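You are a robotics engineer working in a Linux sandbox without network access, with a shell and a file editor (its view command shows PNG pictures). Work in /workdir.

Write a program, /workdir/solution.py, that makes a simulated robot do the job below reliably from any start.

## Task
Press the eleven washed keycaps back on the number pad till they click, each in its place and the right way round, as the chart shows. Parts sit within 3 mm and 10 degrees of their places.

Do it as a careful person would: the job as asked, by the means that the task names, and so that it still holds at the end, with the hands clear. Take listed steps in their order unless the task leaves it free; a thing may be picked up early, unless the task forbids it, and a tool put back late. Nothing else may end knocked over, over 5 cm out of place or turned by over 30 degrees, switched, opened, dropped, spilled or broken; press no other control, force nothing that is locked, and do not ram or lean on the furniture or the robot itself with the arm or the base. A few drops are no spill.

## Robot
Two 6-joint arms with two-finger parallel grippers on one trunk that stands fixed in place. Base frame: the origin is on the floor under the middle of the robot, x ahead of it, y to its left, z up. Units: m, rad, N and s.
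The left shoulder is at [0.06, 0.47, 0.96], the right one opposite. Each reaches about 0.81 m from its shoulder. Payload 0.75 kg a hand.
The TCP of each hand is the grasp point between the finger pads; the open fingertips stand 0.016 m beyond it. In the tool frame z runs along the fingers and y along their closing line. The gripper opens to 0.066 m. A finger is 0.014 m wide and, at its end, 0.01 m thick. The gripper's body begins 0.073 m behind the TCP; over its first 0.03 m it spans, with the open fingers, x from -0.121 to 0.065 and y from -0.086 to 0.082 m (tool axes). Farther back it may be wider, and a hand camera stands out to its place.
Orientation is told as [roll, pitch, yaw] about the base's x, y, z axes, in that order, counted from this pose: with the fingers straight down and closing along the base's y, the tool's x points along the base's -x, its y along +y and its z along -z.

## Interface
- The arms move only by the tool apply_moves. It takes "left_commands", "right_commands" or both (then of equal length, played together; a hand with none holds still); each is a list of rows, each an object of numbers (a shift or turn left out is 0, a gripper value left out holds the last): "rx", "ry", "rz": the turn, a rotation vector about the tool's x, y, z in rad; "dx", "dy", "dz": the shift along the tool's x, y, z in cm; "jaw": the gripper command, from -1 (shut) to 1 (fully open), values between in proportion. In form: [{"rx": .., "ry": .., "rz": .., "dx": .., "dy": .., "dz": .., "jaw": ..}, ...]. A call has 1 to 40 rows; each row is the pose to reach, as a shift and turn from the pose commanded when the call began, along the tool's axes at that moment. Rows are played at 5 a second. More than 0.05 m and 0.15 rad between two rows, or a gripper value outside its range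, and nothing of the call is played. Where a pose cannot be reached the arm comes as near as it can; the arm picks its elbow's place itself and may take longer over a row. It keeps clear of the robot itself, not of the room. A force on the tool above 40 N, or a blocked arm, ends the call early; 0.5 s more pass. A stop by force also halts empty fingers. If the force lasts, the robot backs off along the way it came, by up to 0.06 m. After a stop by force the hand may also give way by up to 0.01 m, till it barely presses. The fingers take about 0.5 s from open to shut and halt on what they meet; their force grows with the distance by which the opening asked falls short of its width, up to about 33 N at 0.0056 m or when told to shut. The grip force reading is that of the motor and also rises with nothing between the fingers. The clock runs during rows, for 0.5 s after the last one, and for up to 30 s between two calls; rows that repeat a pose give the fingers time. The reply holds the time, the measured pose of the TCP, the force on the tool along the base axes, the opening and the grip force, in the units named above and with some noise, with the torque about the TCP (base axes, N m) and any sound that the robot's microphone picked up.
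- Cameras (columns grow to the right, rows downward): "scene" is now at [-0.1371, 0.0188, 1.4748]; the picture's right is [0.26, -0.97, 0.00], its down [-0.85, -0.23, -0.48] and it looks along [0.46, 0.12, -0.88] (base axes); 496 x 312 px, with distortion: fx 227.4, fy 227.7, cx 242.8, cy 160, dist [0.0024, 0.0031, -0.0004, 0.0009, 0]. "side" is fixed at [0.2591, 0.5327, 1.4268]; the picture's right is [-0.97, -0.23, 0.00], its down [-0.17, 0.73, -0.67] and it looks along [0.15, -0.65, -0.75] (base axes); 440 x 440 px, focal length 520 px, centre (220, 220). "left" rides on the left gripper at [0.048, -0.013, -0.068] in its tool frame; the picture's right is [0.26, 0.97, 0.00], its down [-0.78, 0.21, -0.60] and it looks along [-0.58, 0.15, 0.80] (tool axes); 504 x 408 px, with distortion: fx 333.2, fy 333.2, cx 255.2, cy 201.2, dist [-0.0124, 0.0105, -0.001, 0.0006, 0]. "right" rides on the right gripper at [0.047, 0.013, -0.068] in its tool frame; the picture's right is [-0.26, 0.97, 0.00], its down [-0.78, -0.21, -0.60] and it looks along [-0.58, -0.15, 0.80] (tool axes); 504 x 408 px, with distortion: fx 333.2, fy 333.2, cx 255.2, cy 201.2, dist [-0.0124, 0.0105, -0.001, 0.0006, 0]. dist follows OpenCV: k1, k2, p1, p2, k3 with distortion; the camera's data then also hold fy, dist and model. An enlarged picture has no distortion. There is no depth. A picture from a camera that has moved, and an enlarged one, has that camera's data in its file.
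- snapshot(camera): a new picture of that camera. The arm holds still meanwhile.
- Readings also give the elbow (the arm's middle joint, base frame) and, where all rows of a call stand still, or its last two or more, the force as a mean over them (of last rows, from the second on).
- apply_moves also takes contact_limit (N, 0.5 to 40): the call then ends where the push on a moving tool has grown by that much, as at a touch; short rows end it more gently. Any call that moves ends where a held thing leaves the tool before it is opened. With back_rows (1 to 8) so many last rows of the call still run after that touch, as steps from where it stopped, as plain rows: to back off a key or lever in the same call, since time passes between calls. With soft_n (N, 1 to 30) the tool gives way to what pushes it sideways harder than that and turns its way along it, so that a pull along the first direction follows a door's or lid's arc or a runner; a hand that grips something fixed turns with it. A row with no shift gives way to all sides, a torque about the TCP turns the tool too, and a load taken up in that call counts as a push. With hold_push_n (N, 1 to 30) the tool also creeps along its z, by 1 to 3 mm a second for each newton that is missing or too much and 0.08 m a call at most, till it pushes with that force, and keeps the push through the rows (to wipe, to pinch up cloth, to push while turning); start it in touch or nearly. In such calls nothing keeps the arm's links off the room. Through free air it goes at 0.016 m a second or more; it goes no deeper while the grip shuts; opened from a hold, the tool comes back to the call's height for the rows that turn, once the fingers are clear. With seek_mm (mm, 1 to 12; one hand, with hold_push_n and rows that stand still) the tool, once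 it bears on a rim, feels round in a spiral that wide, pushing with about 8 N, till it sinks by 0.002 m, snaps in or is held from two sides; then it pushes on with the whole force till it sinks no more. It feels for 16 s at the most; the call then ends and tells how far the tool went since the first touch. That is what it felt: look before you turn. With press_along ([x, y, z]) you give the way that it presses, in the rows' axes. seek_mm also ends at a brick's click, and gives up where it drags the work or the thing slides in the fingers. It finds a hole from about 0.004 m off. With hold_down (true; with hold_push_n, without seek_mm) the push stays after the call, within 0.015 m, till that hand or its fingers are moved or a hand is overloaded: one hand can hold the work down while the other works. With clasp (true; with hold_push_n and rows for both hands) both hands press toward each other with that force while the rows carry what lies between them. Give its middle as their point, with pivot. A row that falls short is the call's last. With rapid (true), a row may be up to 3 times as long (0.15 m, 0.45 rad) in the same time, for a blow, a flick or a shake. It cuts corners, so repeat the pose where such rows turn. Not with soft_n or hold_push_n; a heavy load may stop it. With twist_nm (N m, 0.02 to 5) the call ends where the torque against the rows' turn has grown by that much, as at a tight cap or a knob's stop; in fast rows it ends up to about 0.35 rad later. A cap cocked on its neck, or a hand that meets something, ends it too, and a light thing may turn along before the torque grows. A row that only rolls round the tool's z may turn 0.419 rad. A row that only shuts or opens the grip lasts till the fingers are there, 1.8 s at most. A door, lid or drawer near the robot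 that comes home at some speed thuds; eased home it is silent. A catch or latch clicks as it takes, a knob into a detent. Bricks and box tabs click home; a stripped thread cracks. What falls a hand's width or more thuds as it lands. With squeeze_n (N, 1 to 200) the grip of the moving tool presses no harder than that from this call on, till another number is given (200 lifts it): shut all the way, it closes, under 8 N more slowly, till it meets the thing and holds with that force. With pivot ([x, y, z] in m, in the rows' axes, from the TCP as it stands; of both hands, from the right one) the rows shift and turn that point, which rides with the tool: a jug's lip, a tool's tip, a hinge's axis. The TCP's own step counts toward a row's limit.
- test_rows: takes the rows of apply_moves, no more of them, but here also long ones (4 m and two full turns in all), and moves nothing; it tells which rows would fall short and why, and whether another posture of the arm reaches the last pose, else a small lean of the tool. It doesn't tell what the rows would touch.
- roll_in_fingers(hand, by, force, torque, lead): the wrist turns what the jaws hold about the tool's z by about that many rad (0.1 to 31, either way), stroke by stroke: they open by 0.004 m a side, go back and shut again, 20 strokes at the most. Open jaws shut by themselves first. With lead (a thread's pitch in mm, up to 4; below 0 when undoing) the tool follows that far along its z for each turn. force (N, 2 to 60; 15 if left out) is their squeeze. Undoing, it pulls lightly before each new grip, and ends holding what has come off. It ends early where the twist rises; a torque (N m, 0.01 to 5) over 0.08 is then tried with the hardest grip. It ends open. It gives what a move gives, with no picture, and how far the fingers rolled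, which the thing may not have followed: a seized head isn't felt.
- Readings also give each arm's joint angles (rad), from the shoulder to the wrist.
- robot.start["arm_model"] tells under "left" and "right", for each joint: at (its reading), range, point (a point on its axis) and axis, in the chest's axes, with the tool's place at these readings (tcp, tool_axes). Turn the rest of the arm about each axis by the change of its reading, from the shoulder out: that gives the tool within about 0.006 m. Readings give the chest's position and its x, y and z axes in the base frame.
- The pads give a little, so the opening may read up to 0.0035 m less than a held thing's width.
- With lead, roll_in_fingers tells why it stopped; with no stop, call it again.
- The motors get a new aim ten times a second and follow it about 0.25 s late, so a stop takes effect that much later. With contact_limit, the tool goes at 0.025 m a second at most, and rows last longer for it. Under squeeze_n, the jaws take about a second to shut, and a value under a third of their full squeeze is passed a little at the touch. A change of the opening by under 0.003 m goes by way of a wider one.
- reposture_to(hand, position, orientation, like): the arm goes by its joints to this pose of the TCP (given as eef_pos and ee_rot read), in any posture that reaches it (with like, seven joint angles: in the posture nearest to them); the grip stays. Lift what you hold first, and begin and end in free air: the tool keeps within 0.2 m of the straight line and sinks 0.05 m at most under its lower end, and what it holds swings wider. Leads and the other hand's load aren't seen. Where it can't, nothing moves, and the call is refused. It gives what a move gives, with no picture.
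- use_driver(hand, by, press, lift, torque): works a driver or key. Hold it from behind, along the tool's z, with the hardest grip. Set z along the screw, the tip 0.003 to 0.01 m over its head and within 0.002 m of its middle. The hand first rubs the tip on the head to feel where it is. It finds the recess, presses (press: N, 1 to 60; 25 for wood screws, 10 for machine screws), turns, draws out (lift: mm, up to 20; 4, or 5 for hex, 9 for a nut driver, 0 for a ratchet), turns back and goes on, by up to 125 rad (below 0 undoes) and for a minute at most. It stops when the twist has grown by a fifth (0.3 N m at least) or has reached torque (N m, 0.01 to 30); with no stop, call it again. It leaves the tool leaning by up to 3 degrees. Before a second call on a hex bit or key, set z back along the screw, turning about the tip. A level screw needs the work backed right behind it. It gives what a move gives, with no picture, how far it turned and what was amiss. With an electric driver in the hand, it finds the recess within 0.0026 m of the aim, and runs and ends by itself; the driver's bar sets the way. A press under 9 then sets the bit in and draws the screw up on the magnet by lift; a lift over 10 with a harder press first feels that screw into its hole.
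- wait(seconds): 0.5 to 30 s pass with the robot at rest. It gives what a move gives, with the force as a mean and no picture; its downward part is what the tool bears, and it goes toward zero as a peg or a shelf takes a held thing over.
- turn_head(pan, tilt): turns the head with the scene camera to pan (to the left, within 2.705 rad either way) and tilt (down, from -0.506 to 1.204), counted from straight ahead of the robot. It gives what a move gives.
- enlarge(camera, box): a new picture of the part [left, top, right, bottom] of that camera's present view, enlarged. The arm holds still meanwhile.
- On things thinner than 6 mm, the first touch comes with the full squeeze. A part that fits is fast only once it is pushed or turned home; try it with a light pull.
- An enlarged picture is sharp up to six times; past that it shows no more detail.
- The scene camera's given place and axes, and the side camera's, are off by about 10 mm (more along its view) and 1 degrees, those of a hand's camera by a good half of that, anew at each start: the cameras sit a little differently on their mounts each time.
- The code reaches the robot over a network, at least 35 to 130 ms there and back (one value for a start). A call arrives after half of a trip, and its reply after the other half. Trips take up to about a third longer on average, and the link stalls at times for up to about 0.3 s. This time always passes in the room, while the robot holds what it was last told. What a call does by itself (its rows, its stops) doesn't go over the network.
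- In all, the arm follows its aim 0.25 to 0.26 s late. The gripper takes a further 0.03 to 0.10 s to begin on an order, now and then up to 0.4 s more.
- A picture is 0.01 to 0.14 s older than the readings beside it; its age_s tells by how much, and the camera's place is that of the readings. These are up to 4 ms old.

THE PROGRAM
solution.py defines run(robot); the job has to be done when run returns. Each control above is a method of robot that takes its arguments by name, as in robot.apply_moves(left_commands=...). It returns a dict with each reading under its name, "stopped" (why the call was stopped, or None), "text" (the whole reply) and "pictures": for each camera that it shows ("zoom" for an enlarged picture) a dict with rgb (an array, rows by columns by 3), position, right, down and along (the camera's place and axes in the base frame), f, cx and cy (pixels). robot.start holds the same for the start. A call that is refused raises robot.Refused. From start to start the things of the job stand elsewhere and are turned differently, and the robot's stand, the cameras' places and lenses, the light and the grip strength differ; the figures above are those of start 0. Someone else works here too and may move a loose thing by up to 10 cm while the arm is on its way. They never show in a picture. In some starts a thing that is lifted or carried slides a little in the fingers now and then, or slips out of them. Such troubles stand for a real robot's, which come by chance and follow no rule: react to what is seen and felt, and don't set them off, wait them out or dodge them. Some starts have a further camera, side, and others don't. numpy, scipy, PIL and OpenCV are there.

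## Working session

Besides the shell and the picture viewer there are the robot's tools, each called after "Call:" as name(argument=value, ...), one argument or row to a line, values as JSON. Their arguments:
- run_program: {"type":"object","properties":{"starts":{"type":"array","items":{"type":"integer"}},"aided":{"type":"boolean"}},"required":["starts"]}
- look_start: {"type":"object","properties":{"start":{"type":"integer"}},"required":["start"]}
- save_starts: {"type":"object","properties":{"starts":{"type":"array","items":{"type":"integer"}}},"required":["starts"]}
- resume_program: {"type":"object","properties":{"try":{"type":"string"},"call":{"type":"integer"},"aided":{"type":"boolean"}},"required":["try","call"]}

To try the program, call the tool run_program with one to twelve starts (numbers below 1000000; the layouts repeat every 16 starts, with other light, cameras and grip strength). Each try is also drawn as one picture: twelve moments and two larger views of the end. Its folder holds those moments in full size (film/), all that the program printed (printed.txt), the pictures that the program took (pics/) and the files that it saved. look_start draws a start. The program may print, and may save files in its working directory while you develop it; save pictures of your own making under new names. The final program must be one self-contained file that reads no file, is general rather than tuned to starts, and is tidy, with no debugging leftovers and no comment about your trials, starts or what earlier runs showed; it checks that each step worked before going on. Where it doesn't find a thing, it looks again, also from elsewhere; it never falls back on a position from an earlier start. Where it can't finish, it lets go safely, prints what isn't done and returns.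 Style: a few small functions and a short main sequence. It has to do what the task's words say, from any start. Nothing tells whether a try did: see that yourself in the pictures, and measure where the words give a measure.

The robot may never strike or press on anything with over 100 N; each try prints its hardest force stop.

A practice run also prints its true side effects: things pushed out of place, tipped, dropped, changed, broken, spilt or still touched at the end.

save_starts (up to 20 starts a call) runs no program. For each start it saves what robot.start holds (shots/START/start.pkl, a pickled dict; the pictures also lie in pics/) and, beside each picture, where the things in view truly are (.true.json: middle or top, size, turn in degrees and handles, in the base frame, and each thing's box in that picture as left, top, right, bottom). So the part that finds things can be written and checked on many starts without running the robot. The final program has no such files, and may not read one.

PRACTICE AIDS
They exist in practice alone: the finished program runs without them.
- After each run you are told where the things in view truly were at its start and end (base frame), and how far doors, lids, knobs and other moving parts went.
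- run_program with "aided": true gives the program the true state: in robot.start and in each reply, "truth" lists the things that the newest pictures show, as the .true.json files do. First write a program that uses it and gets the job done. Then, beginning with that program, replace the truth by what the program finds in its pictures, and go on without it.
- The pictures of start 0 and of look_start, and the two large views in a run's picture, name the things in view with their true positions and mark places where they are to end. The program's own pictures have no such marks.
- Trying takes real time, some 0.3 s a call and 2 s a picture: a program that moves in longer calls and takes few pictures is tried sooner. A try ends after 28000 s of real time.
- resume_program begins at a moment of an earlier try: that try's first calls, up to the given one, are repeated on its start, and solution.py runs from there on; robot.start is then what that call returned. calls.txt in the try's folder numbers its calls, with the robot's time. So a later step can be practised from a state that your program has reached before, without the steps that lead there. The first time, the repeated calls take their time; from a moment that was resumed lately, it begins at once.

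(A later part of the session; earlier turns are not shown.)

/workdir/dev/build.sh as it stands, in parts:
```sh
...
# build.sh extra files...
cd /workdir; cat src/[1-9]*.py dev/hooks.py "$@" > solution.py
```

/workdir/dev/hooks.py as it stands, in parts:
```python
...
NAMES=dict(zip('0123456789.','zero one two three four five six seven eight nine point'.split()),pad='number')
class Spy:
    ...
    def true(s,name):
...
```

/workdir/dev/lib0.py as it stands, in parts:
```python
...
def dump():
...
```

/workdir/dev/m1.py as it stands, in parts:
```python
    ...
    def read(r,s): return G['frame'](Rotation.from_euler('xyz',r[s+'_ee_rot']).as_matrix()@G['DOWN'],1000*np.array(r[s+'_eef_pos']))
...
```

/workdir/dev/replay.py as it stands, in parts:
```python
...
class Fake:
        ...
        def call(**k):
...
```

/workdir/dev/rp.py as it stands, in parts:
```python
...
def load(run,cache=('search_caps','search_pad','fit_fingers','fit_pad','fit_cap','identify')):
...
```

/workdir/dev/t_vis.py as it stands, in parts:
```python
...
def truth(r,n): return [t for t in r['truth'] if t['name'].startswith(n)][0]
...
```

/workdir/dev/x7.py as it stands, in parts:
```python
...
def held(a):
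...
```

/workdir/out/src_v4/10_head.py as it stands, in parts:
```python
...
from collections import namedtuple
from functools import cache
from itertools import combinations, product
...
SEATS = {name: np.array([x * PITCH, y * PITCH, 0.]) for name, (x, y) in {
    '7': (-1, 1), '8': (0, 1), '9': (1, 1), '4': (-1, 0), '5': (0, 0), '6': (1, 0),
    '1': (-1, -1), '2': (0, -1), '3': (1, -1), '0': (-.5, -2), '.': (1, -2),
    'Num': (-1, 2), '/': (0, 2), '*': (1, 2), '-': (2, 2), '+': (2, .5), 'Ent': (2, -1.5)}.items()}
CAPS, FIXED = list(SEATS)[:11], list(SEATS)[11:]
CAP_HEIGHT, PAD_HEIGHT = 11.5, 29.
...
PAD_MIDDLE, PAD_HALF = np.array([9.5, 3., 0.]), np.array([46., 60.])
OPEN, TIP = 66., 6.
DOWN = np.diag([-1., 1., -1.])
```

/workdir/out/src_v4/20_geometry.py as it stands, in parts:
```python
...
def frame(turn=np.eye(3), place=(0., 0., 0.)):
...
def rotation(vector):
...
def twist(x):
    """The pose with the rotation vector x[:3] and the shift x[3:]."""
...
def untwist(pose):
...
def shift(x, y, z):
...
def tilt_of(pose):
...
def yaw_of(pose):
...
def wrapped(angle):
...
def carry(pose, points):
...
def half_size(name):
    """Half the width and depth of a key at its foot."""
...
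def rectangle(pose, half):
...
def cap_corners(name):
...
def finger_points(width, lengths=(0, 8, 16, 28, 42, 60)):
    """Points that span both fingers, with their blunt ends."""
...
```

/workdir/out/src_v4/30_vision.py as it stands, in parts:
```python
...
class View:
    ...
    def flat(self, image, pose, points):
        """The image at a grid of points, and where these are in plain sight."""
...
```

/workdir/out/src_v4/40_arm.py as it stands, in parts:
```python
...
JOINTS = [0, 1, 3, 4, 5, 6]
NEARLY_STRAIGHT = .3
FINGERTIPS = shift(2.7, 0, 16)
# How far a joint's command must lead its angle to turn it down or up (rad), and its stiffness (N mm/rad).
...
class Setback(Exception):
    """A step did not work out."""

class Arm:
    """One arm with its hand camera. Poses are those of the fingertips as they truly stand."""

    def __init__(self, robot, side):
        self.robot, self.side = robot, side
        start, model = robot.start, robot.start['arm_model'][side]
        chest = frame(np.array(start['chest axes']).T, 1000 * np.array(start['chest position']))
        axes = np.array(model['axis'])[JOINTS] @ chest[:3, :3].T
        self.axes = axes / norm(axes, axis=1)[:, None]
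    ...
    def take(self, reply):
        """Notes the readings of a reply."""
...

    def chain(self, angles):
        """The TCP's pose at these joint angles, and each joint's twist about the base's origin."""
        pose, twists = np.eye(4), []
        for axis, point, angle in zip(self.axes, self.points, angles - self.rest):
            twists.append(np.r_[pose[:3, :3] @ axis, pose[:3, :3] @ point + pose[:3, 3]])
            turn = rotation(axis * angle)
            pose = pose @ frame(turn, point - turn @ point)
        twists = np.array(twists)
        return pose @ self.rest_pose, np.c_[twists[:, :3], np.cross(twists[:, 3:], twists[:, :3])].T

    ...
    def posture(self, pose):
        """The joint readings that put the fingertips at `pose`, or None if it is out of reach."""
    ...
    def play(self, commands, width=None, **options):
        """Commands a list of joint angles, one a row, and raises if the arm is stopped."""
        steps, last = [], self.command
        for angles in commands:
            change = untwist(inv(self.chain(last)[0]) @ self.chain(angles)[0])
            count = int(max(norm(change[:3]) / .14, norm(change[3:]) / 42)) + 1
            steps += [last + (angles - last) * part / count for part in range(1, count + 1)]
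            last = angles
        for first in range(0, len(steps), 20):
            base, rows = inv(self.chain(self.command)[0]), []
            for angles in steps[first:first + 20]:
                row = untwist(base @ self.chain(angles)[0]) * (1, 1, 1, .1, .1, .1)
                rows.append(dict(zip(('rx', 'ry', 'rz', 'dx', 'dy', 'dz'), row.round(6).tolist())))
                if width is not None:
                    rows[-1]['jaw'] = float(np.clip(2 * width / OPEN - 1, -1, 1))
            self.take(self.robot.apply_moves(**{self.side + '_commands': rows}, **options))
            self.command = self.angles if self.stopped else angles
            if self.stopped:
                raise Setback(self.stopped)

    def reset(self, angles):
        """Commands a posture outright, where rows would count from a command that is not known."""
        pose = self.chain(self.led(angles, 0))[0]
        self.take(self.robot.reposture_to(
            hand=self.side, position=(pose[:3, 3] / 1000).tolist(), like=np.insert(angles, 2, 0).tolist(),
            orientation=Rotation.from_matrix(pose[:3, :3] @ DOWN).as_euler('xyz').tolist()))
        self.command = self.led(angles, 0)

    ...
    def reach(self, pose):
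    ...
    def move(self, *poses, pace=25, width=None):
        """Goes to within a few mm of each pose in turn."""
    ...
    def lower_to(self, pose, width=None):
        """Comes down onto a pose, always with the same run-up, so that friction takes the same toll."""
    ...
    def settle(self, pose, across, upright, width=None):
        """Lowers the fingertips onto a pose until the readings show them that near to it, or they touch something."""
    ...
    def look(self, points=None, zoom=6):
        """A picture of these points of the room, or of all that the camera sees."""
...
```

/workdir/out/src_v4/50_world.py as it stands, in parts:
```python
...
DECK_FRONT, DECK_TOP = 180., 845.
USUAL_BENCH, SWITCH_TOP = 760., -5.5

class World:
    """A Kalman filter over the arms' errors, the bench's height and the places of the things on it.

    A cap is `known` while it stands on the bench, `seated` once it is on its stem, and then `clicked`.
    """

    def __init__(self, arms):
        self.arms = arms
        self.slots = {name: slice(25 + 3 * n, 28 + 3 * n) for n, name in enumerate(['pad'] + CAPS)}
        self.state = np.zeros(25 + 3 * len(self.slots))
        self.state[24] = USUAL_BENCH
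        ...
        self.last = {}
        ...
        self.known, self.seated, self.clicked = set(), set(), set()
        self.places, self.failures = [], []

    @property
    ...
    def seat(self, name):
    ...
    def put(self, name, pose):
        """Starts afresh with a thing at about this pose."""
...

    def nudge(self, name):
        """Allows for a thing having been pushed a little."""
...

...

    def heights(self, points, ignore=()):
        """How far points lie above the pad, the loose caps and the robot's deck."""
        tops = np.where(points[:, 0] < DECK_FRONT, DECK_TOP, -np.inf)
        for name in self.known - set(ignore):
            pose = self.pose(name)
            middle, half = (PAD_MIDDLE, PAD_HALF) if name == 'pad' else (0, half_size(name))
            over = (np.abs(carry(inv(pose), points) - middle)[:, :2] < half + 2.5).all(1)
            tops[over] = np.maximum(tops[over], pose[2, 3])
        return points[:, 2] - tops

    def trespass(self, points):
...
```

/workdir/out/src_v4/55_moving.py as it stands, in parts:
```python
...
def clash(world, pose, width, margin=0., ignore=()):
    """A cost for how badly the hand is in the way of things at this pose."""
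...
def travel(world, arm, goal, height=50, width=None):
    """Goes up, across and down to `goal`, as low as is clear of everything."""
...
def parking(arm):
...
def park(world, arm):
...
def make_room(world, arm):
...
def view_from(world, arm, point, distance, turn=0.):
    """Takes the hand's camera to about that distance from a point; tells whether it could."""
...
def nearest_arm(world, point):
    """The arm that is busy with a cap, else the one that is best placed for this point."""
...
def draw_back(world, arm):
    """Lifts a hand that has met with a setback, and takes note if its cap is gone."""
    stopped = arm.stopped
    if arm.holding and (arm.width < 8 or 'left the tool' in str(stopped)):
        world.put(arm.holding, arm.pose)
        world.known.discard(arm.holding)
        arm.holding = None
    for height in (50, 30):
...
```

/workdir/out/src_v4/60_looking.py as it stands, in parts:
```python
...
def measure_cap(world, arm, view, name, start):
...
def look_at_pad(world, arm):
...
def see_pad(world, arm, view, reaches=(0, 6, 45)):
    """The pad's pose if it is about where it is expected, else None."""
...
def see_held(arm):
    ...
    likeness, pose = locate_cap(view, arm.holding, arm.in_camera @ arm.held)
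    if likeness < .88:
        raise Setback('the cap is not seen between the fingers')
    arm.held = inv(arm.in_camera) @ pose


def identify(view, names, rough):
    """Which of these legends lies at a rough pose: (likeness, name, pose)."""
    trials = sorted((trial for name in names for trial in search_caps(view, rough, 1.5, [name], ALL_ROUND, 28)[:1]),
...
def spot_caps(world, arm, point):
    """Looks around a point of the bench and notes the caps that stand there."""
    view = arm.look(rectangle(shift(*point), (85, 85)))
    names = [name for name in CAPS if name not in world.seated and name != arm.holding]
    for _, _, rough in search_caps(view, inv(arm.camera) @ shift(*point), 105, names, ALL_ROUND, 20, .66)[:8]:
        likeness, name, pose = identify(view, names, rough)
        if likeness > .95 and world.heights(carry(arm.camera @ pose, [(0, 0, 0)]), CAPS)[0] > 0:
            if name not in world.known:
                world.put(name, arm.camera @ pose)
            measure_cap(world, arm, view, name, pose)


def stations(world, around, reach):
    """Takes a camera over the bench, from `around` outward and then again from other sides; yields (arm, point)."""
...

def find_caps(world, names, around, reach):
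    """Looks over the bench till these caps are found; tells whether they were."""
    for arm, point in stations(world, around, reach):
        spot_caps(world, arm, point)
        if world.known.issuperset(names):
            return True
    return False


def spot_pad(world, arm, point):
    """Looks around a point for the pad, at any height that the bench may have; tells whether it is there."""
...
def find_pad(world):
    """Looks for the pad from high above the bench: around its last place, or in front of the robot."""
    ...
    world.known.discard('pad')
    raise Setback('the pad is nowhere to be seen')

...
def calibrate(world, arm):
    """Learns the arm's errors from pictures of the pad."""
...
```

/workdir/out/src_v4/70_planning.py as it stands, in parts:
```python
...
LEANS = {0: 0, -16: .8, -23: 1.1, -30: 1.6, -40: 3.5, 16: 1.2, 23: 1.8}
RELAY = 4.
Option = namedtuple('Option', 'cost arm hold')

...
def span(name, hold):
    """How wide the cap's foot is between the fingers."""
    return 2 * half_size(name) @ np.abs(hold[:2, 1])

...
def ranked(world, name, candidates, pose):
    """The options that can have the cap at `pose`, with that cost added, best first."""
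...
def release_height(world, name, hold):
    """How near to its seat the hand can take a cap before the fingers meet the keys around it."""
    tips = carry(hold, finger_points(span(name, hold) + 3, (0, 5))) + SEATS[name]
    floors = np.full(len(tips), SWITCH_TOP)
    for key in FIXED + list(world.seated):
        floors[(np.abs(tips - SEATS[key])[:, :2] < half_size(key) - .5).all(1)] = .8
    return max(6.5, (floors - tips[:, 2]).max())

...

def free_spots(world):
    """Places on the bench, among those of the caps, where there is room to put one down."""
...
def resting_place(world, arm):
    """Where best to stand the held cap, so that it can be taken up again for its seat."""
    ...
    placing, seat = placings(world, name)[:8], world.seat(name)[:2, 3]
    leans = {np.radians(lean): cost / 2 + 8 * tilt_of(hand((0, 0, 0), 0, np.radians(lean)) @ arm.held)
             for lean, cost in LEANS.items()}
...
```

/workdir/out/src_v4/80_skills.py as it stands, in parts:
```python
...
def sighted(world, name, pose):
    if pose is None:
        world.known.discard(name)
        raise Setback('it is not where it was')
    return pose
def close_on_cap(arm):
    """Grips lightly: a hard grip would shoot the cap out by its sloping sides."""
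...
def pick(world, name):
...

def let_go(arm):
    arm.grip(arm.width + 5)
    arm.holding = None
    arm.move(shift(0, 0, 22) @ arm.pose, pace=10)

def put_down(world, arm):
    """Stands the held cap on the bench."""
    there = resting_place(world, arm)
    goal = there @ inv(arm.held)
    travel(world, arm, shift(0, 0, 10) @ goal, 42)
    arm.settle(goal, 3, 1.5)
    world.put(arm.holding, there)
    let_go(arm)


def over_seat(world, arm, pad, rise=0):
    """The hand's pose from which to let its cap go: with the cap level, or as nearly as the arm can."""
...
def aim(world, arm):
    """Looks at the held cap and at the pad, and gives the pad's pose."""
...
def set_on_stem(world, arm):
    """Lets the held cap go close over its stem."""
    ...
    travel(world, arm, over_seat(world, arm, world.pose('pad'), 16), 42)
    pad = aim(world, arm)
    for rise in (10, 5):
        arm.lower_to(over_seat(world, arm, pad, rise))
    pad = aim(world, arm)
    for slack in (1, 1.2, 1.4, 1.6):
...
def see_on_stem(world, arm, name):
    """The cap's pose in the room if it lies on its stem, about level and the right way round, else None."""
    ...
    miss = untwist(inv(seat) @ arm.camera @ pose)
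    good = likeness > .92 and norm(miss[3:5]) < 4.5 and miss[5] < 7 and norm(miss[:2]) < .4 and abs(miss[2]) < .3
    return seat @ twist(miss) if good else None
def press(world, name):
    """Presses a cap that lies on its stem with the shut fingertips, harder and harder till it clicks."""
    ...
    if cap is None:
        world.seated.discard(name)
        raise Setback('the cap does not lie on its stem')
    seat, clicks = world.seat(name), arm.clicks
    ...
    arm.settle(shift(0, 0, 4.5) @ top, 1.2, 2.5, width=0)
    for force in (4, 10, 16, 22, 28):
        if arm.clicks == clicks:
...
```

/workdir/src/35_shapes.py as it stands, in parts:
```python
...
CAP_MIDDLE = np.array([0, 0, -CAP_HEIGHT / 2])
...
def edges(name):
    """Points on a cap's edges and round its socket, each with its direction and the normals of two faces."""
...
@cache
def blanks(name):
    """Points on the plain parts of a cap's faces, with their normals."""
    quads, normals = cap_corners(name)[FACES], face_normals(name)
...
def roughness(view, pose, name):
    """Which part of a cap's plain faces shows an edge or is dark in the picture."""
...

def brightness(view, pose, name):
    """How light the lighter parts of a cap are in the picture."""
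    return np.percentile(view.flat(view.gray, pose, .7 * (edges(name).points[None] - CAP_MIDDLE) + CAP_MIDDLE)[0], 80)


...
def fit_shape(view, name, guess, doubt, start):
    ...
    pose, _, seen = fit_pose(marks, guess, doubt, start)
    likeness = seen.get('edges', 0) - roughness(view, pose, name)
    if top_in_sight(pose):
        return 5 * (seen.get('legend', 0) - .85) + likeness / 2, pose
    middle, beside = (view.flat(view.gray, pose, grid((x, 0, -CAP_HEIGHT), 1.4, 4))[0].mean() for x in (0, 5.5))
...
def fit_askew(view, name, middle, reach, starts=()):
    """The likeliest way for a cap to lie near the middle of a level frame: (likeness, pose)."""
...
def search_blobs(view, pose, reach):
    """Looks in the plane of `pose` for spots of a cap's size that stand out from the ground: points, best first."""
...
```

```bash
cd /workdir && python3 - <<'E'
def sub(p,*pairs):
    s=open(p).read()
    for a,b in pairs:
        assert s.count(a)==1,(p,a,s.count(a))
        s=s.replace(a,b)
    open(p,'w').write(s)
sub('src/35_shapes.py',
('''def brightness(view, pose, name):
    """How light the lighter parts of a cap are in the picture."""
    return np.percentile(view.flat(view.gray, pose, .7 * (edges(name).points[None] - CAP_MIDDLE) + CAP_MIDDLE)[0], 80)
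''','''def dullness(view, pose, name):
    """By how much a cap fails to stand out as light in the picture."""
    shades = view.flat(view.gray, pose, .7 * (edges(name).points[None] - CAP_MIDDLE) + CAP_MIDDLE)[0]
    return np.clip(1.5 - np.percentile(shades, 80) / np.median(view.gray[::4, ::4]), 0, .5)
'''),
("likeness = seen.get('edges', 0) - roughness(view, pose, name)","likeness = seen.get('edges', 0) - roughness(view, pose, name) - .4 * dullness(view, pose, name)"),
("return 5 * (seen.get('legend', 0) - .85) + likeness / 2, pose","return 5 * (seen.get('legend', 0) - .83) + likeness / 2, pose"),
('''@cache
def blanks(name):''','''@cache
def filling(name):
    """Points that fill a cap."""
    corners = cap_corners(name)
    return np.array([(corners[6] + part * (corners[7] - corners[6])) * (x, y, 1)
                     for part in np.linspace(0, 1, 9) for x, y in product(np.linspace(-1, 1, 13), repeat=2)])


@cache
def blanks(name):'''))
sub('src/50_world.py',
("USUAL_BENCH, SWITCH_TOP = 760., -5.5","USUAL_BENCH, SWITCH_TOP = 760., -6.5"),
('''    A cap is `known` while it stands on the bench, `seated` once it is on its stem, and then `clicked`.
''','''    A cap is `known` while it stands on the bench, `seated` once it is on its stem, and then `clicked`.
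    One that has fallen and lies in any other way is `askew`.
'''),
("        self.places, self.failures = [], []\n","        self.askew, self.places, self.failures = {}, [], []\n"),
('''    def nudge(self, name):''','''    def lose(self, name, last=None):
        """Notes that a thing has to be looked for, first where it was last."""
        if last is not None:
            self.state[self.slots[name]] = 0, *last[:2, 3]
        self.known.discard(name)
        self.seated.discard(name)
        self.askew.pop(name, None)

    def nudge(self, name):'''),
('''    def heights(self, points, ignore=()):
        """How far points lie above the pad, the loose caps and the robot's deck."""
        tops = np.where(points[:, 0] < DECK_FRONT, DECK_TOP, -np.inf)
        for name in self.known - set(ignore):
            pose = self.pose(name)
            middle, half = (PAD_MIDDLE, PAD_HALF) if name == 'pad' else (0, half_size(name))
            over = (np.abs(carry(inv(pose), points) - middle)[:, :2] < half + 2.5).all(1)
            tops[over] = np.maximum(tops[over], pose[2, 3])
        return points[:, 2] - tops
''','''    def blocks(self):
        """Level boxes around all that is on the bench: {name: (pose of the top, half size)}."""
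        blocks = {name: (self.pose(name), half_size(name) + 2.5) for name in self.known}
        if 'pad' in self.known:
            pad = self.pose('pad')
            blocks['pad'] = pad @ shift(*PAD_MIDDLE[:2], SWITCH_TOP), PAD_HALF + 2.5
            blocks |= {name: (pad @ shift(*SEATS[name]), half_size(name) - .5) for name in FIXED + list(self.seated)}
        for name, pose in self.askew.items():
            corners = carry(pose, cap_corners(name))
            blocks[name] = shift(*corners.mean(0)[:2], corners[:, 2].max()), np.ptp(corners, axis=0)[:2] / 2
        return blocks

    def heights(self, points, ignore=()):
        """How far points lie above the things on the bench and the robot's deck."""
        tops = np.where(points[:, 0] < DECK_FRONT, DECK_TOP, -np.inf)
        for name, (top, half) in self.blocks().items():
            if name not in ignore:
                over = (np.abs((points - top[:3, 3]) @ top[:3, :2]) < half).all(1)
                tops[over] = np.maximum(tops[over], top[2, 3])
        return points[:, 2] - tops
'''))
sub('src/40_arm.py',
('''            self.take(self.robot.apply_moves(**{self.side + '_commands': rows}, **options))
''','''            self.call(self.robot.apply_moves, **{self.side + '_commands': rows}, **options)
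'''),
('''            if self.stopped:
                raise Setback(self.stopped)
''','''            if self.stopped or self.holding and self.width < EMPTY:
                raise Setback(self.stopped or 'the fingers are empty')
'''),
('''        self.take(self.robot.reposture_to(
            hand=self.side, position=(pose[:3, 3] / 1000).tolist(), like=np.insert(angles, 2, 0).tolist(),
            orientation=Rotation.from_matrix(pose[:3, :3] @ DOWN).as_euler('xyz').tolist()))
''','''        self.call(self.robot.reposture_to, hand=self.side, position=(pose[:3, 3] / 1000).tolist(),
                  orientation=Rotation.from_matrix(pose[:3, :3] @ DOWN).as_euler('xyz').tolist(),
                  like=np.insert(angles, 2, 0).tolist())
'''),
('''    def chain(self, angles):''','''    def call(self, control, **arguments):
        try:
            self.take(control(**arguments))
        except self.robot.Refused as refusal:
            raise Setback(refusal) from refusal

    def chain(self, angles):'''),
("NEARLY_STRAIGHT = .3\n","NEARLY_STRAIGHT, EMPTY = .3, 6.\n"))
sub('src/55_moving.py',
('''    if arm.holding and (arm.width < 8 or 'left the tool' in str(stopped)):
        world.put(arm.holding, arm.pose)
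        world.known.discard(arm.holding)
''','''    if arm.holding and (arm.width < EMPTY or 'left the tool' in str(stopped)):
        world.lose(arm.holding, arm.pose)
'''))
sub('src/60_looking.py',
('''    if likeness < .88:
        raise Setback('the cap is not seen between the fingers')
    arm.held = inv(arm.in_camera) @ pose
''','''    held = inv(arm.in_camera) @ pose
    if likeness < .88 or abs(held[1, 3]) > 3.5 or norm((held - arm.held)[:3, 3]) > 8:
        raise Setback('the cap is not seen to sit between the fingers')
    arm.held = held
'''),
('''def spot_pad(world, arm, point):''','''def see_askew(world, arm, name, point, reach=16):
    """Looks near a point for a cap that lies in any way, and notes it; tells whether it is there."""
    view = arm.look(rectangle(shift(*point), (reach + half_size(name)[0] + 10,) * 2))
    starts = [inv(arm.camera) @ world.askew.pop(name)] if name in world.askew else []
    likeness, pose = fit_askew(view, name, inv(arm.camera) @ shift(*point), reach, starts)
    pose = arm.camera @ pose
    if likeness > .7 and world.heights(carry(pose, [CAP_MIDDLE]), ['pad'])[0] > 1:
        world.askew[name] = pose
    return name in world.askew


def see_askew_again(world, arm, name):
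    middle = carry(world.askew[name], CAP_MIDDLE)
    world.state[world.slots[name]] = 0, *middle[:2]
    if on_pad(world, middle, 15):
        world.nudge('pad')
        see_pad(world, arm, look_at_pad(world, arm), (0, 6))
    return see_askew(world, arm, name, middle, 8)


def on_pad(world, point, margin):
    return (np.abs(carry(inv(world.pose('pad')), point) - PAD_MIDDLE)[:2] < PAD_HALF + margin).all()


def spot_askew(world, arm, name, points):
    """Looks at each point for a cap that lies askew, and makes sure of it from close by; tells whether it is found."""
    home = arm.pose
    for point in points:
        if see_askew(world, arm, name, point):
            view_from(world, arm, carry(world.askew[name], CAP_MIDDLE), 140, .9)
            if see_askew_again(world, arm, name):
                return True
            travel(world, arm, home)
    return False


def find_on_bench(world, name, around, reach):
    """Looks over the bench for a cap, upright or askew; tells whether it is found."""
    for arm, point in stations(world, around, reach):
        view = spot_caps(world, arm, point)
        if name in world.known:
            return True
        plane = shift(*point[:2], world.bench + 8)
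        blobs = [carry(plane, blob) for blob in search_blobs(view, inv(arm.camera) @ plane, 84)]
        if spot_askew(world, arm, name, [blob for blob in blobs if world.heights(blob[None])[0] > 0][:4]):
            return True
    return False


def spot_pad(world, arm, point):'''),
('''    """Looks around a point of the bench and notes the caps that stand there."""''','''    """Looks around a point of the bench and notes the caps that stand there. Gives the picture."""'''),
('''            measure_cap(world, arm, view, name, pose)

''','''            measure_cap(world, arm, view, name, pose)
    return view

'''),
('''def find_caps(world, names, around, reach):
    """Looks over the bench till these caps are found; tells whether they were."""
    for arm, point in stations(world, around, reach):
        spot_caps(world, arm, point)
        if world.known.issuperset(names):
            return True
    return False
''','''def find_caps(world):
    """Looks over the bench around the pad till all caps are found."""
    for arm, point in stations(world, carry(world.pose('pad'), PAD_MIDDLE)[:2], 400):
        spot_caps(world, arm, point)
        if world.known.issuperset(CAPS):
            break
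'''),
('''    names = [name for name in CAPS if name not in world.seated and name != arm.holding]''','''    names = [name for name in CAPS if name not in {*world.seated, *world.askew, arm.holding}]'''),
("world.heights(carry(arm.camera @ pose, [(0, 0, 0)]), CAPS)[0] > 0:","not on_pad(world, (arm.camera @ pose)[:3, 3], 0):"))
sub('src/70_planning.py',
('''    """How wide the cap's foot is between the fingers."""
    return 2 * half_size(name) @ np.abs(hold[:2, 1])''','''    """How wide the cap is between the fingers."""
    return np.ptp(cap_corners(name) @ hold[:3, 1])'''),
('''    tips = carry(hold, finger_points(span(name, hold) + 3, (0, 5))) + SEATS[name]
    floors = np.full(len(tips), SWITCH_TOP)
    for key in FIXED + list(world.seated):
        floors[(np.abs(tips - SEATS[key])[:, :2] < half_size(key) - .5).all(1)] = .8
    return max(6.5, (floors - tips[:, 2]).max())''','''    tips = carry(world.seat(name) @ hold, finger_points(span(name, hold) + 3, (0, 5)))
    return max(6.5, .8 - world.heights(tips).min())'''),
('''def free_spots(world):''','''def toppling(name, pose):
    """A cost for the turns that a cap will still need if it is let go so: it falls on the face under its middle."""
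    up = pose[2, :3] / (*half_size(name), CAP_HEIGHT / 2)
    return np.interp(np.degrees(np.arctan2(np.abs(up[:2]).max(), up[2])), (0, 35, 48, 128, 142, 180), (0, 6, 14, 16, 23, 24))


def pinch(world, name, turn):
    """How a hand that is turned so best closes on a cap that lies askew: (cost, hold)."""
    cap = world.askew[name]
    body = carry(cap, filling(name))
    low, high = (body @ turn).min(0), (body @ turn).max(0)
    fingers = np.vstack([finger_points(high[1] - low[1] + gap, (0, 5, 12)) for gap in (0, 9)])
    trials = []
    for aside in (0, -3, 3, -6, 6):
        pose = frame(turn, turn @ ((low + high) / 2 + (aside, 0, 4)))
        tips = carry(pose, fingers)
        pose[2, 3] += max(0, .6 - world.heights(tips, [name]).min(), world.bench + 2.5 - tips[:, 2].min())
        x, _, z = carry(inv(pose), body).T
        trials.append((2 / (np.mean((np.abs(x) < TIP) & (z < 0)) ** .5 + .02), inv(cap) @ pose))
    return min(trials, key=lambda trial: trial[0])


def pinches(world, name):
    """The holds in which a cap that lies askew can be taken up and turned toward upright, best first."""
    cap, found = world.askew[name], []
    for axis, (lean, cost) in product(np.vstack([cap[:3, :3].T, -cap[:3, :3].T]), LEANS.items()):
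        slope = np.arcsin(axis[2].clip(-1, 1))
        for roll in {0, slope.clip(-MOST_ROLL, MOST_ROLL).round(1)} if abs(slope) < 1 else ():
            turn = hand((0, 0, 0), np.arctan2(-axis[0], axis[1]))[:3, :3] @ rotation((-roll, 0, 0)) @ rotation((0, np.radians(lean), 0))
            grip, hold = pinch(world, name, turn)
            rest = min(toppling(name, hand((0, 0, 0), 0, np.radians(lean)) @ inv(hold)) for lean in LEANS)
            found += [Option(cost / 2 + 3 * abs(roll) + 8 * abs(slope - roll) + grip + rest / 2, arm, hold) for arm in world.arms]
    return ranked(world, name, found, cap)


def free_spots(world):'''),
("RELAY = 4.\n","RELAY, MOST_ROLL = 4., .3\n"),
('''cost / 2 + 8 * tilt_of(hand((0, 0, 0), 0, np.radians(lean)) @ arm.held)''','''cost / 2 + toppling(name, hand((0, 0, 0), 0, np.radians(lean)) @ arm.held)'''))
sub('src/80_skills.py',
('''        world.known.discard(name)
        raise Setback('it is not where it was')''','''        world.lose(name)
        raise Setback('it is not where it was')'''),
('''def let_go(arm):''','''def retrieve(world, name):
    """Takes up a cap that lies askew."""
    options = pinches(world, name)
    if not options:
        raise Setback('out of reach')
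    _, arm, hold = options[0]
    pose, width = world.askew[name] @ hold, span(name, hold) + 9
    make_room(world, arm)
    for rise in (40, 18):
        travel(world, arm, shift(0, 0, rise) @ pose, 42 if rise > 20 else 0, width + 10)
        if not see_askew_again(world, arm, name):
            raise Setback('it is not where it was')
        hold = pinch(world, name, pose[:3, :3])[1]
        pose, width = world.askew[name] @ hold, span(name, hold) + 9
    world.failures.append(pose)
    arm.settle(shift(0, 0, 10) @ pose, 1.5, 2, width)
    arm.settle(pose, 1.5, .7)
    close_on_cap(arm)
    arm.holding, arm.held, arm.direct = name, inv(arm.pose) @ world.askew[name], False
    world.lose(name)
    arm.move(shift(0, 0, 16) @ arm.pose, pace=8)


def let_go(arm):'''),
('''    there = resting_place(world, arm)
    goal = there @ inv(arm.held)
    travel(world, arm, shift(0, 0, 10) @ goal, 42)
    arm.settle(goal, 3, 1.5)
    world.put(arm.holding, there)
''','''    there = resting_place(world, arm)
    goal = there @ inv(arm.held)
    travel(world, arm, shift(0, 0, 10) @ goal, 42)
    arm.settle(goal, 3, 1.5)
    world.put(arm.holding, there)
    if tilt_of(there) > .3:
        world.lose(arm.holding)
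'''),
('''    pad = aim(world, arm)
    for rise in (10, 5):''','''    pad = aim(world, arm)
    if release_height(world, name, inv(arm.held)) > 12:
        raise Setback('the cap sits too deep between the fingers')
    for rise in (10, 5):'''),
('''            let_go(arm)
            world.put(name, world.seat(name))
            world.known.discard(name)
            return''','''            world.lose(name, world.seat(name))
            world.seated.add(name)
            return let_go(arm)'''),
('''    good = likeness > .92 and norm(miss[3:5]) < 4.5 and miss[5] < 7 and norm(miss[:2]) < .4 and abs(miss[2]) < .3''',
'''    good = likeness > .92 and norm(miss[3:5]) < 2.5 and miss[5] < 3.5 and norm(miss[:2]) < .12 and abs(miss[2]) < .155'''),
('''        world.seated.discard(name)
        raise Setback('the cap does not lie on its stem')''','''        world.lose(name, world.seat(name))
        raise Setback('the cap does not lie on its stem')'''),
("(4, 10, 16, 22, 28)","(4, 10, 16, 22)"))
E
cat > src/90_main.py <<'E'
# ---------------------------------------------------------------- the job

ORDER = '0.456827913'
STEPS = 24


def find_on_pad(world, name, turn):
    """Looks for a cap on its own stem, then askew anywhere on the pad; tells whether it is found."""
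    middle, last = carry(world.pose('pad'), PAD_MIDDLE), world.pose(name)[:3, 3]
    arm = nearest_arm(world, middle)
    if not view_from(world, arm, middle, 190, turn):
        return False
    if see_on_stem(world, arm, name) is not None:
        world.seated.add(name)
        return True
    points = list(carry(world.pose('pad'), PAD_MIDDLE + list(product((-31, 0, 31), (-46, -15, 15, 46), [-4]))))
    points += [np.r_[last[:2], points[0][2]]] * on_pad(world, last, 0)
    return spot_askew(world, arm, name, sorted(points, key=lambda point: norm((point - last)[:2])))


def look_for(world, name):
    """Finds a cap that has gone from where it was, beginning nearby."""
    last = world.pose(name)[:3, 3]
    if not (on_pad(world, last, 10) and find_on_pad(world, name, 0) or find_on_bench(world, name, last[:2], 100)
            or find_on_pad(world, name, 1.2) or find_on_bench(world, name, last[:2], 400)
            or find_on_pad(world, name, -1.2)):
        raise Missing('the cap is nowhere to be seen')


def advance(world, name):
    """Takes the next step with a cap, whatever state things are in."""
    arm = next((arm for arm in world.arms if arm.holding), None)
    if 'pad' not in world.known:
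        find_pad(world)
    elif arm and arm.direct:
        set_on_stem(world, arm)
    elif arm:
        put_down(world, arm)
    elif name in world.seated:
        press(world, name)
    elif name in world.known:
        pick(world, name)
    elif name in world.askew:
        retrieve(world, name)
    else:
        look_for(world, name)


def attempt(world, step, *arguments):
    """Takes a step; after a setback it gets the hands clear. Gives the setback, or None."""
    try:
        return step(world, *arguments)
    except Setback as setback:
        print(f'{step.__name__}{arguments}: {setback}')
        for arm in world.arms * 2:
            with suppress(Setback):
                draw_back(world, arm)
        return setback


def survey(world):
    for arm in world.arms:
        arm.reset(arm.reach(parking(arm)))
    find_pad(world)
    for arm in sorted(world.arms, key=lambda arm: norm((arm.pose - world.pose('pad'))[:3, 3])):
        calibrate(world, arm)
    find_caps(world)


def fit_cap_on(world, name):
    """Works on a cap till it has clicked, can't be found, or has taken too many steps."""
    for _ in range(STEPS):
        if name in world.clicked or isinstance(attempt(world, advance, name), Missing):
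            break


def withdraw(world, arm):
    if arm.holding:
        put_down(world, arm)
    park(world, arm)


def run(robot):
    world = World([Arm(robot, side) for side in ('left', 'right')])
    if any(attempt(world, survey) is None for _ in range(3)):
        for name in ORDER * 2:
            fit_cap_on(world, name)
    for arm in world.arms:
        any(attempt(world, withdraw, arm) is None for _ in range(3))
    print('Not pressed on:', ' '.join(name for name in CAPS if name not in world.clicked) or 'none')
E
python3 - <<'E'
p='/workdir/src/40_arm.py'; s=open(p).read()
s=s.replace('''class Arm:''','''class Missing(Setback):
    """A thing was looked for everywhere in vain."""


class Arm:''')
open(p,'w').write(s)
p='/workdir/src/10_head.py'; s=open(p).read()
s=s.replace("from functools import cache","from contextlib import suppress\nfrom functools import cache")
open(p,'w').write(s)
p='/workdir/src/60_looking.py'; s=open(p).read()
s=s.replace("raise Setback('the pad is nowhere","raise Missing('the pad is nowhere")
open(p,'w').write(s)
E
python3 dev/lint.py; grep -n "on_pad" src/*
```

```text
undefined R in now
undefined R in say
undefined R in tr
undefined W in holder
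undefined W in let_go
undefined R in lambda
undefined W in dump
undefined R in shoot
undefined R in main
unused globals ['ORDER', 'dump', 'restore', 'run']
long lines [465, 469, 612, 939, 960, 1035, 1090, 1112, 1143, 1286, 1366, 1374, 1378, 1382, 1394, 1398, 1400, 1402, 1406, 1427, 1452, 1468, 1469]
src/60_looking.py:98:        if likeness > .95 and not on_pad(world, (arm.camera @ pose)[:3, 3], 0):
src/60_looking.py:142:    if on_pad(world, middle, 15):
src/60_looking.py:148:def on_pad(world, point, margin):
src/90_main.py:7:def find_on_pad(world, name, turn):
src/90_main.py:17:    points += [np.r_[last[:2], points[0][2]]] * on_pad(world, last, 0)
src/90_main.py:24:    if not (on_pad(world, last, 10) and find_on_pad(world, name, 0) or find_on_bench(world, name, last[:2], 100)
src/90_main.py:25:            or find_on_pad(world, name, 1.2) or find_on_bench(world, name, last[:2], 400)
src/90_main.py:26:            or find_on_pad(world, name, -1.2)):
```

```bash
cd /workdir && python3 - <<'E'
def sub(p,*pairs):
    s=open(p).read()
    for a,b in pairs:
        assert s.count(a)==1,(p,a,s.count(a))
        s=s.replace(a,b)
    open(p,'w').write(s)
sub('src/80_skills.py',
('''    for rise in (40, 18):
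        travel(world, arm, shift(0, 0, rise) @ pose, 42 if rise > 20 else 0, width + 10)
        if not see_askew_again(world, arm, name):
            raise Setback('it is not where it was')
        hold = pinch(world, name, pose[:3, :3])[1]
        pose, width = world.askew[name] @ hold, span(name, hold) + 9
    world.failures.append(pose)
    arm.settle(shift(0, 0, 10) @ pose, 1.5, 2, width)
''','''    travel(world, arm, shift(0, 0, 40) @ pose, width=width + 10)
    for rise in (20, 8):
        if not see_askew_again(world, arm, name):
            raise Setback('it is not where it was')
        hold = pinch(world, name, pose[:3, :3])[1]
        pose, width = world.askew[name] @ hold, span(name, hold) + 9
        arm.lower_to(shift(0, 0, rise) @ pose, width)
    world.failures.append(pose)
'''))
sub('src/60_looking.py',("    return (np.abs(carry(inv(world.pose('pad')), point) - PAD_MIDDLE)[:2] < PAD_HALF + margin).all()","    return all(np.abs(carry(inv(world.pose('pad')), point) - PAD_MIDDLE)[:2] < PAD_HALF + margin)"))
sub('dev/hooks.py',("def run(robot):","job=run\ndef run(robot):"))
E
cat > dev/watch.py <<'E'
def now(): return next((r['t'] for n,k,r in R.log[::-1] if 't' in r),0)
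def say(*a): print('%4.0f'%now(),'#%d'%len(R.log),*a)
def tr(name):
    t=R.truth.get(NAMES[name])
    if not t or NAMES['pad'] not in R.truth: return ''
    return 'T%s t%d'%(carry(inv(R.true('pad')@shift(*SEATS[name])),np.array(t['centre'])*1e3).round().astype(int),t['tilt'])
def fmt(T): return 'xyz %s rot %s'%(T[:3,3].round(1),np.degrees(untwist(T)[:3]).round(0))
def hfmt(h):
    lean=np.arcsin(h[2,0]); low=carry(h,finger_points(17,[0]))[:,2].min()
    return 'yaw %.0f lean %.0f roll %.0f xy %s low %.1f'%(np.degrees(wrapped(yaw_of(h)+np.pi)),np.degrees(lean),np.degrees(np.arcsin(h[2,1])),h[:2,3].round(1),low)
def watch(name,show):
    f=globals()[name]
    def g(*a,**k):
        r=f(*a,**k); show(r,*a,**k); return r
    g.__name__=name; globals()[name]=g
COUNT=[0]; LOUD=[False]
_lt=Arm.lower_to
def lt(s,*a,**k): COUNT[0]+=1; return _lt(s,*a,**k)
Arm.lower_to=lt
_wi=World.__init__
def wi(s,*a):
    global W; W=s; _wi(s,*a)
World.__init__=wi
def n(): c=COUNT[0]; COUNT[0]=0; return 'n%d'%c
def holder(): return next(a for a in W.arms if a.holding)
def loud(*a):
    if LOUD[0]: say(*a)
watch('plan',lambda r,w,name: loud('==',name,r[0].arm.side,'cost %.1f'%r[0].cost,hfmt(r[0].hold)[:18],'at',w.pose(name)[:2,3].round(),'' if r[1] else 'RELAY'))
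watch('pick',lambda r,w,name: loud('  held',hfmt(inv(holder().held)),'w %.1f'%holder().width,n()))
_lg=let_go
def let_go(arm):
    name=arm.holding; loud('  let go',hfmt(inv(arm.held)),'from',fmt(inv(W.seat(name))@arm.pose@arm.held),'elbow %.2f'%arm.angles[2],n()); _lg(arm)
watch('see_on_stem',lambda r,w,arm,name: loud('  lies',r is not None and fmt(inv(w.seat(name))@r),tr(name)))
watch('press',lambda r,w,name: say('click',name))
watch('find_pad',lambda r,w: loud('pad',w.pose('pad')[:3,3]))
watch('calibrate',lambda r,w,a: loud(a.side,'fingers',a.in_camera[:3,3],'errors',np.degrees(a.errors[:6]),'bench %.1f'%w.bench))
watch('find_caps',lambda r,w: say('surveyed, missing',sorted(set(CAPS)-w.known)))
def lie(w,name):
    if name in w.askew: return 'askew %s t%.0f'%(carry(inv(w.seat(name))@w.askew[name],CAP_MIDDLE).round().astype(int),np.degrees(tilt_of(w.askew[name])))
    return 'seated' if name in w.seated else 'upright'
watch('look_for',lambda r,w,name: say('  found',name,lie(w,name),tr(name)))
def pfmt(w,name,o):
    p=w.askew[name]@o.hold
    return '%s cost %.1f grip %.1f axis %s %s z %.1f'%(o.arm.side[0],o.cost,pinch(w,name,p[:3,:3])[0],o.hold[:3,1].round(1),hfmt(inv(w.pose('pad'))@p).split(' xy')[0],p[2,3]-w.pose('pad')[2,3])
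watch('pinches',lambda r,w,name: r and say('  pinch',pfmt(w,name,r[0])))
watch('retrieve',lambda r,w,name: say('  lifted w %.1f'%holder().width,tr(name)))
watch('resting_place',lambda r,w,arm: tilt_of(r)>.3 and say('  put down at tilt %.0f'%np.degrees(tilt_of(r))))
_at=attempt
def attempt(world,step,*a):
    r=_at(world,step,*a)
    if r: say('  ^',tr(a[0]) if a and a[0] in CAPS else '')
    if not hasattr(R,'resumed'): SNAP[len(R.log)]=snapshot_state()
    return r
SNAP={}
def snapshot_state():
    return pickle.dumps(({k:v for k,v in vars(W).items() if k not in ('arms','last')},[{k:v for k,v in vars(a).items() if k!='robot'} for a in W.arms],R.truth))
def restore(robot,run,call):
    start,snap=pickle.load(open(f'/workdir/runs/{run}/snap.pkl','rb')); state,arms,truth=pickle.loads(snap[call])
    robot.start=start; robot.truth={**truth,**robot.truth}
    A=[Arm(robot,v['side']) for v in arms]
    for a,v in zip(A,arms): vars(a).update(v)
    w=World(A); vars(w).update(state)
    for n,a in enumerate(A): a.errors=w.state[12*n:12*n+12]
    return w
def main(robot):
    global R; R=robot
    try: job(robot)
    finally: pickle.dump((robot.start,SNAP),open('snap.pkl','wb'))
E
cat > dev/x12.py <<'E'
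# deliberate drops, to practise the recovery
_sos=set_on_stem; DROPPED=set(); RNG=[]
def set_on_stem(world,arm):
    name=arm.holding
    if not RNG: RNG.append(np.random.default_rng(int(abs(R.start['left_eef_pos'][1])*1e5)))
    rng=RNG[0]
    if name in DROPPED or len(DROPPED)>=NDROPS or rng.random()>.75: return _sos(world,arm)
    DROPPED.add(name); arm.direct=False; kind=rng.choice(['seat','seat','way'])
    goal=over_seat(world,arm,world.pose('pad'),rng.uniform(6,16)); a=rng.uniform(0,6.3); r=rng.uniform(3,8)
    if kind=='seat': goal=shift(r*np.cos(a),r*np.sin(a),0)@goal
    else: goal=frame(goal[:3,:3],goal[:3,3]+rng.uniform(.15,.8)*(arm.pose-goal)[:3,3]*(1,1,0))@twist([*rng.uniform(-.5,.5,2)*(.5,1),0,0,0,0])
    if arm.posture(goal) is None or clash(world,goal,25,4)>3: return _sos(world,arm)
    travel(world,arm,goal,42); arm.holding=None; arm.grip(40); world.lose(name,arm.pose); say('DROP',name,kind)
    raise Setback('dropped')
NDROPS=7
E
sh dev/build.sh dev/watch.py dev/x12.py; python3 dev/lint.py | head -8
```

```text
undefined R in now
undefined R in say
undefined R in tr
undefined W in holder
undefined W in let_go
undefined R in attempt
undefined W in snapshot_state
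undefined R in snapshot_state
```

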